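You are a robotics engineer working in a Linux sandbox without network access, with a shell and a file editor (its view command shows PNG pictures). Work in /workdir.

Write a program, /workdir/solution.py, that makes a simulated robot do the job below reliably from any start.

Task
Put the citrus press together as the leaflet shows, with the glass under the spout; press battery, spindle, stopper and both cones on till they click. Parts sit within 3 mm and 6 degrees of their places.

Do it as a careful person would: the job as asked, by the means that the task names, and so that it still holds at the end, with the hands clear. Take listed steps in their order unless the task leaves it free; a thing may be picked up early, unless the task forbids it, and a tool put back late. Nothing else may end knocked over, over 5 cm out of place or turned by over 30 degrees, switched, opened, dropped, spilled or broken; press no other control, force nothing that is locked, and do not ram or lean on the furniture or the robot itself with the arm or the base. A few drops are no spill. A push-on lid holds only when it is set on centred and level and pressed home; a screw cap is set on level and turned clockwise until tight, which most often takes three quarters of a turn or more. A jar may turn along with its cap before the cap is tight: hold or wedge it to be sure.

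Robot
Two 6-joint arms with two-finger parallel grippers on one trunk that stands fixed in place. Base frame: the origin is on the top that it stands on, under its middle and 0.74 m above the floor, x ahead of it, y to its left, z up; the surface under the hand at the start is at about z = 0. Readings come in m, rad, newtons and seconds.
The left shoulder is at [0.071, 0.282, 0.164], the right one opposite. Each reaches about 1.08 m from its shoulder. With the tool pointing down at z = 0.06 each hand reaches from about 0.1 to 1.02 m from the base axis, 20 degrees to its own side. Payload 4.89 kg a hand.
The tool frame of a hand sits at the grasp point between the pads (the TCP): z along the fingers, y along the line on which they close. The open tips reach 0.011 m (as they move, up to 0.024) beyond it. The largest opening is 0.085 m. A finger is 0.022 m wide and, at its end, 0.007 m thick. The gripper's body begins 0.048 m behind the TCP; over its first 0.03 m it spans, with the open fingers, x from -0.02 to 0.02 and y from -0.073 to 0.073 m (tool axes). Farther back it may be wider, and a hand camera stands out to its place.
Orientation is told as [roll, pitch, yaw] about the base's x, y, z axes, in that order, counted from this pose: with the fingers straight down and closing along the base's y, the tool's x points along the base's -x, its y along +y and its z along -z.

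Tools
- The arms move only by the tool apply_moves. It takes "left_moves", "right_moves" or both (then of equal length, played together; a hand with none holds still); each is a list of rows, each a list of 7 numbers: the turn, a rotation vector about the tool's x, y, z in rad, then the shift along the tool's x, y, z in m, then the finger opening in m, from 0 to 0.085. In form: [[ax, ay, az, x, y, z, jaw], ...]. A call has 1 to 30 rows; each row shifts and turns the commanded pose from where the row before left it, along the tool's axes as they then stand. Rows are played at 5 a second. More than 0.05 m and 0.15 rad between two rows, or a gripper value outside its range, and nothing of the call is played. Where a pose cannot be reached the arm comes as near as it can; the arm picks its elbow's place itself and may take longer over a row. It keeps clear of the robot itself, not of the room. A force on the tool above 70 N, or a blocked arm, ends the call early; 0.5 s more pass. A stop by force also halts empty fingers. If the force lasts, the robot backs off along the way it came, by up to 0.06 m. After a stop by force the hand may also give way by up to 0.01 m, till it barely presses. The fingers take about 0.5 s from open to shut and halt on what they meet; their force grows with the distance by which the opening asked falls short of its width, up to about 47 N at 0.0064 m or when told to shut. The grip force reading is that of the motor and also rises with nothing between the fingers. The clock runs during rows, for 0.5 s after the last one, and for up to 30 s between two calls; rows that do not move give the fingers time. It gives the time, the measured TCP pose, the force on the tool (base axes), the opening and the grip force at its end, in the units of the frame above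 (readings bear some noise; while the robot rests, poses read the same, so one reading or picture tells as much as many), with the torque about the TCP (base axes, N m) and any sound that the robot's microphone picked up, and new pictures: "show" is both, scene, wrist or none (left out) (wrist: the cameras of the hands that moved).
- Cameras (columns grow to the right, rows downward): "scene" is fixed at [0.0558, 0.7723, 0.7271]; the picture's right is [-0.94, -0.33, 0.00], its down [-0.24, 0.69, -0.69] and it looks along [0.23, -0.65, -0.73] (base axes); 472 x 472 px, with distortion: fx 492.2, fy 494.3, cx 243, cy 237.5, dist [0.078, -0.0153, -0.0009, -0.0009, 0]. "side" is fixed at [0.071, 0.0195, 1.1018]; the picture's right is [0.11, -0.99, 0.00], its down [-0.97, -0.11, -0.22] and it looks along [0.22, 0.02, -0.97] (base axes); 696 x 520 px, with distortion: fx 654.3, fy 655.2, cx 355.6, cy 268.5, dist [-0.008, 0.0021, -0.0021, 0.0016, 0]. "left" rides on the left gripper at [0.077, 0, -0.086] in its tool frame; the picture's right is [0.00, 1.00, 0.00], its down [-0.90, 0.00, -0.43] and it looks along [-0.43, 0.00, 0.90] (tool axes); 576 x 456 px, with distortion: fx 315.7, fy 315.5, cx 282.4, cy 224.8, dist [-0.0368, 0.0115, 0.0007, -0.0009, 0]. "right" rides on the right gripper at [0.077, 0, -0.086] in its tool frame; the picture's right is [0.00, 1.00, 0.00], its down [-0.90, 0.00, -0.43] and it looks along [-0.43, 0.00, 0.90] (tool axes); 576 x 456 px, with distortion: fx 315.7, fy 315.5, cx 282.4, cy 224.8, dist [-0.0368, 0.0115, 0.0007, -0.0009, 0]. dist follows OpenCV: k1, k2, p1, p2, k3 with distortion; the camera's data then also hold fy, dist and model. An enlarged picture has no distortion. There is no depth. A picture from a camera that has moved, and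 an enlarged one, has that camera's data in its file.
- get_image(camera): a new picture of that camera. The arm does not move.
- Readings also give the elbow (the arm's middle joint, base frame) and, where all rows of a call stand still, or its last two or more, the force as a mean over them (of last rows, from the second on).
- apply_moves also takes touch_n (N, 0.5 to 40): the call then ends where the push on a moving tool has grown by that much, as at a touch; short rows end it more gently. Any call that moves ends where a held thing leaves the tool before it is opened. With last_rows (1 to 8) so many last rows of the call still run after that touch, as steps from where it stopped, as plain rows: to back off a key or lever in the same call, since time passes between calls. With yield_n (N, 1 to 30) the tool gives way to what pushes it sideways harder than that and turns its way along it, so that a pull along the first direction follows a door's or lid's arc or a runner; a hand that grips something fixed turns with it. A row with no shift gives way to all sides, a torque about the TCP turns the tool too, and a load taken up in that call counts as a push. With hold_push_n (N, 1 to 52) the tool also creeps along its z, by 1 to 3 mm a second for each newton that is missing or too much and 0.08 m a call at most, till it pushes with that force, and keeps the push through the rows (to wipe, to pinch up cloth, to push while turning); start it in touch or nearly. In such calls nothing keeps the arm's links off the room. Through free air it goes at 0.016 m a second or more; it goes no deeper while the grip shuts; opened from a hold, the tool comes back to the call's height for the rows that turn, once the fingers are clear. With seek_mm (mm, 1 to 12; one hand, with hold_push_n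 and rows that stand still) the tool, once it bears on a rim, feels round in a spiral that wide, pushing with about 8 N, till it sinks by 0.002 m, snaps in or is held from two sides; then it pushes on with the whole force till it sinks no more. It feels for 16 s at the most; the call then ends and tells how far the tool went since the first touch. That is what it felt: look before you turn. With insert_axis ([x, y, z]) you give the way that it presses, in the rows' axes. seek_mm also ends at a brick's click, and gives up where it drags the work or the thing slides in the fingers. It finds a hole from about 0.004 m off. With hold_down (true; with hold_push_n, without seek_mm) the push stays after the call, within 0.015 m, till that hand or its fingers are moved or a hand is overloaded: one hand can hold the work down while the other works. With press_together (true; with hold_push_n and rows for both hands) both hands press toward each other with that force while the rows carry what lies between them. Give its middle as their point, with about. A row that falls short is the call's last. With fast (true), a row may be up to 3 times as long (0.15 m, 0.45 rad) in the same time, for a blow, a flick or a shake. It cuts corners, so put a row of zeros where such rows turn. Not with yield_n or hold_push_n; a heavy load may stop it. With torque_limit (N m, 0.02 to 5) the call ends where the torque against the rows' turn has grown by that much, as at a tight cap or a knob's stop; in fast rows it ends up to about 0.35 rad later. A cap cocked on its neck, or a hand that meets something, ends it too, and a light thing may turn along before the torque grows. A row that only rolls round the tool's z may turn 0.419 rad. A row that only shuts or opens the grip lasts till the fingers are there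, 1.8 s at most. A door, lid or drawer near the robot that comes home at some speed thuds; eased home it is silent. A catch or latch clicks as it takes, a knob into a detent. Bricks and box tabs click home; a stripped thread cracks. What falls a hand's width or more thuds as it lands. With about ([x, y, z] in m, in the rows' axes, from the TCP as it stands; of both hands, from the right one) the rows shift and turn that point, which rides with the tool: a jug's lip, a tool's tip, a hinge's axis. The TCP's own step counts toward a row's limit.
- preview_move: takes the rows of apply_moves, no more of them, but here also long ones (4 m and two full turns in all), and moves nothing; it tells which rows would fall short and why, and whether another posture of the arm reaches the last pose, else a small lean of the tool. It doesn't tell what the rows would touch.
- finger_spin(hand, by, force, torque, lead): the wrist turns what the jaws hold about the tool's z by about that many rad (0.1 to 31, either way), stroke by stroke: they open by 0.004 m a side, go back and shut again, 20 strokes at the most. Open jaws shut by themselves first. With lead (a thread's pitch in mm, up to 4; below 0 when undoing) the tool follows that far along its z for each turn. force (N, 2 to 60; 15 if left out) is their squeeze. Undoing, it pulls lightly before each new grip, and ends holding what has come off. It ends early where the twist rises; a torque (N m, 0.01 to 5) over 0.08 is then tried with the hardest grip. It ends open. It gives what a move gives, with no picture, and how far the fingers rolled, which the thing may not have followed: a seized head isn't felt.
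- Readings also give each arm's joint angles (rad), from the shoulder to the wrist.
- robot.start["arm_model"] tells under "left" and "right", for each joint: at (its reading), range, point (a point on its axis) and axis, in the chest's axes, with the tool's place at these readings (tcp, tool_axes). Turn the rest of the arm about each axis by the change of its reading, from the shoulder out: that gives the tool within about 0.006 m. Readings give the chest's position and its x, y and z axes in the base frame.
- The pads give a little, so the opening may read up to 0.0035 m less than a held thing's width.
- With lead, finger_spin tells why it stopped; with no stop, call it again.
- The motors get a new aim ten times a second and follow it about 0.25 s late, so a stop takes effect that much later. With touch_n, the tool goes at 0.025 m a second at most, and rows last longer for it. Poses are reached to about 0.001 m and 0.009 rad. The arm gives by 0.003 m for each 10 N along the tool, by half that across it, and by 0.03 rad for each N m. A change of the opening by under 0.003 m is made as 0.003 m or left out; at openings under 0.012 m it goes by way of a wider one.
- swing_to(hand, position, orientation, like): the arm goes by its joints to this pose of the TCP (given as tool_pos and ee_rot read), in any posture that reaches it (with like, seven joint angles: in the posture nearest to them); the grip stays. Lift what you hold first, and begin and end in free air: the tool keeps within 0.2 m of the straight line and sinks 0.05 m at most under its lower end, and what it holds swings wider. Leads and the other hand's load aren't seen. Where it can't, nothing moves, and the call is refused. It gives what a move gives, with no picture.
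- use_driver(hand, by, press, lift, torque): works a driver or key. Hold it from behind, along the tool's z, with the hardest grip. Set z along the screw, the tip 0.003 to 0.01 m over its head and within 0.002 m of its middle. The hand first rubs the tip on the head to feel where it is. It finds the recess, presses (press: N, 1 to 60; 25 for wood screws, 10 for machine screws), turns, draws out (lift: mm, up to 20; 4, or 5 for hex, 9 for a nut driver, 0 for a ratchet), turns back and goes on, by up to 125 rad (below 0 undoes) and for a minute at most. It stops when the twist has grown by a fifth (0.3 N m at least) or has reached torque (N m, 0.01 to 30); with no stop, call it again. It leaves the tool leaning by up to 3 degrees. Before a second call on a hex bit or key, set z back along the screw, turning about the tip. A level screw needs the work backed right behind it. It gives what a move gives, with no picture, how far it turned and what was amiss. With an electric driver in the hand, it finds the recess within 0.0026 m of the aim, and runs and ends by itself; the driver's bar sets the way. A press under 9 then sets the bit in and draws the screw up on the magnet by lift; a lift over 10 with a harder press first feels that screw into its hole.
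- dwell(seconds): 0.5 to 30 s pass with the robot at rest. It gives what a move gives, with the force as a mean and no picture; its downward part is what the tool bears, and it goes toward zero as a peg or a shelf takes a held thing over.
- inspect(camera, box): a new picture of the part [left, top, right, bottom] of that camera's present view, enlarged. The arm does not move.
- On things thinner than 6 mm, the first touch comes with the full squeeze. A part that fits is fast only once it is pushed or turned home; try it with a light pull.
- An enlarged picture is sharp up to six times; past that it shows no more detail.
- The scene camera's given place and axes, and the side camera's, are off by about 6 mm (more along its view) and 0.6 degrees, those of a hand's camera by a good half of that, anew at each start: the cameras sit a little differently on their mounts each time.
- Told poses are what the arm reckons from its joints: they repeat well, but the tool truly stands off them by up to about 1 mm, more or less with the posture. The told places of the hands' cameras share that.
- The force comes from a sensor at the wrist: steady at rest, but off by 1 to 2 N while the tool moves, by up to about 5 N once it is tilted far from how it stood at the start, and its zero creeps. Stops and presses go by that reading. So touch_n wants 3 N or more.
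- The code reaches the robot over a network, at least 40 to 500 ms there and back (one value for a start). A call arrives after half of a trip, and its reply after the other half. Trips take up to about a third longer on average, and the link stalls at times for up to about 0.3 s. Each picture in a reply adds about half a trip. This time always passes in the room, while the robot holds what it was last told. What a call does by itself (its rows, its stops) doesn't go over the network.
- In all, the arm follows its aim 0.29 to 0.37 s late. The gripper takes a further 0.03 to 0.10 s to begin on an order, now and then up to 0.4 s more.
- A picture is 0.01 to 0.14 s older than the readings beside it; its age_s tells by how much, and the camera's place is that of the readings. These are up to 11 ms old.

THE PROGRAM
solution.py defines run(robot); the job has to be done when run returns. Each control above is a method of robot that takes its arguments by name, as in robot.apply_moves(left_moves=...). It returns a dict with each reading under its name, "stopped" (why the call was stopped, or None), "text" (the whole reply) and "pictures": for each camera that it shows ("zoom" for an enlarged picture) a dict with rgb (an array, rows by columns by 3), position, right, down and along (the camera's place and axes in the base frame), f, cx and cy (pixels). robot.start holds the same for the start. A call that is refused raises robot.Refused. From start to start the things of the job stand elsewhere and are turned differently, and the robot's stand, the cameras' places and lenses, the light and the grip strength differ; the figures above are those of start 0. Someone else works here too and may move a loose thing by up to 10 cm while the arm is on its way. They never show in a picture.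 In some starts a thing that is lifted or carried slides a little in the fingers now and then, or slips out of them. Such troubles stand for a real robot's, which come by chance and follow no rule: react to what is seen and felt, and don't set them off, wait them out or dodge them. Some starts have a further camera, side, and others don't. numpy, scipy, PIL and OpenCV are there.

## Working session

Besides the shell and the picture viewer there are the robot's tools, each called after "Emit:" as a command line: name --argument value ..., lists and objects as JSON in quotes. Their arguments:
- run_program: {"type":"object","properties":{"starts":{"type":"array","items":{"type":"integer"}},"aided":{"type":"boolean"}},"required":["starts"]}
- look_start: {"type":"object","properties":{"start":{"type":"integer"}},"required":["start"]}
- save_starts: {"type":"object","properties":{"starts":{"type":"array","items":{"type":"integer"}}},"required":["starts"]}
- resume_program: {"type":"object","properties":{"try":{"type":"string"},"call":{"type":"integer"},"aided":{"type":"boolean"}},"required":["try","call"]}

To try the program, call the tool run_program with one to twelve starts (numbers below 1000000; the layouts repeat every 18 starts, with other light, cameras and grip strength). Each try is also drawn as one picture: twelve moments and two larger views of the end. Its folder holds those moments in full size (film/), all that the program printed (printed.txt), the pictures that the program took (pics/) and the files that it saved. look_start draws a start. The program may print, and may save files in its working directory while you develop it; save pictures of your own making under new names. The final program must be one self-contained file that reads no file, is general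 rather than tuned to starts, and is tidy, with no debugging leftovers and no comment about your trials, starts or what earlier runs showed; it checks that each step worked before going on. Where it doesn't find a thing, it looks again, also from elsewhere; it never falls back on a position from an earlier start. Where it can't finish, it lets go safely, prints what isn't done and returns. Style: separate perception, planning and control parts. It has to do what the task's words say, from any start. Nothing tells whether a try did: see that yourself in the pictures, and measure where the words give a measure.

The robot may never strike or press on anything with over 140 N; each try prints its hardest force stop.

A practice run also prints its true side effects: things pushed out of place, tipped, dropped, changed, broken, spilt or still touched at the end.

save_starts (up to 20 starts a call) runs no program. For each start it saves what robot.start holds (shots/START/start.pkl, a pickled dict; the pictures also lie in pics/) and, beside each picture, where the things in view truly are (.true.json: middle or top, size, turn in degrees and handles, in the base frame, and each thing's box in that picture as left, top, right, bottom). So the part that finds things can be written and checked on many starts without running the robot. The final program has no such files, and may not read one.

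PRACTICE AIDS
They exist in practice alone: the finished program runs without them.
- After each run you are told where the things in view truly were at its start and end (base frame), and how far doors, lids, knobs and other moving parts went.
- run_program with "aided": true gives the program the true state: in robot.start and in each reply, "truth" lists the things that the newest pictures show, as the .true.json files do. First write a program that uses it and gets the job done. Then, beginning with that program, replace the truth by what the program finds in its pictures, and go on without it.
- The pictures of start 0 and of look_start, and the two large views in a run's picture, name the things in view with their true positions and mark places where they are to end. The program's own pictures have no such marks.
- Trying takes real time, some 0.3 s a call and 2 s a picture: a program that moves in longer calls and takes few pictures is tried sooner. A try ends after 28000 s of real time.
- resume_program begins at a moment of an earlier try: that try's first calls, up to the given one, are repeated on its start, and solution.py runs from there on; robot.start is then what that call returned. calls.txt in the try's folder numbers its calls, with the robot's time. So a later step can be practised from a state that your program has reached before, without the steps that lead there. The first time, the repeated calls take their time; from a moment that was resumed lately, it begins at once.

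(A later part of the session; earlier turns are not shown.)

View /tmp/m.png

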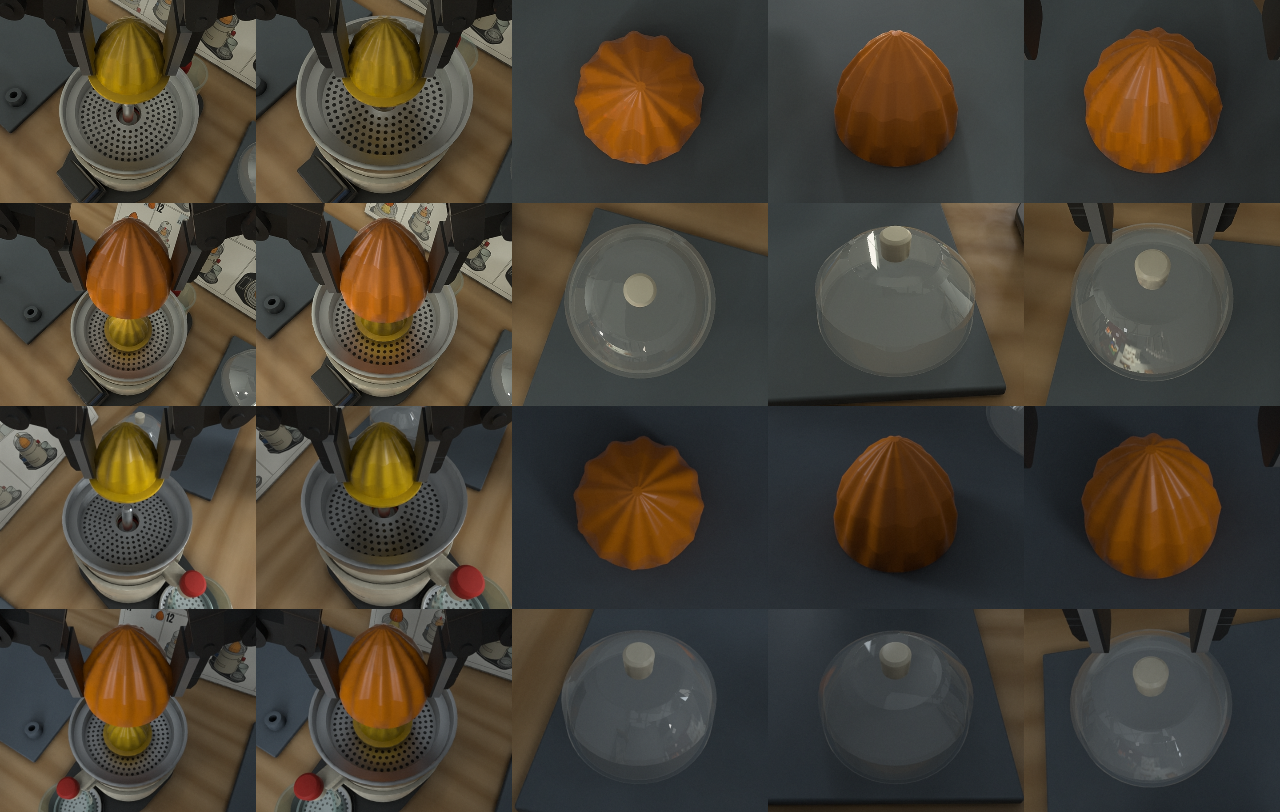

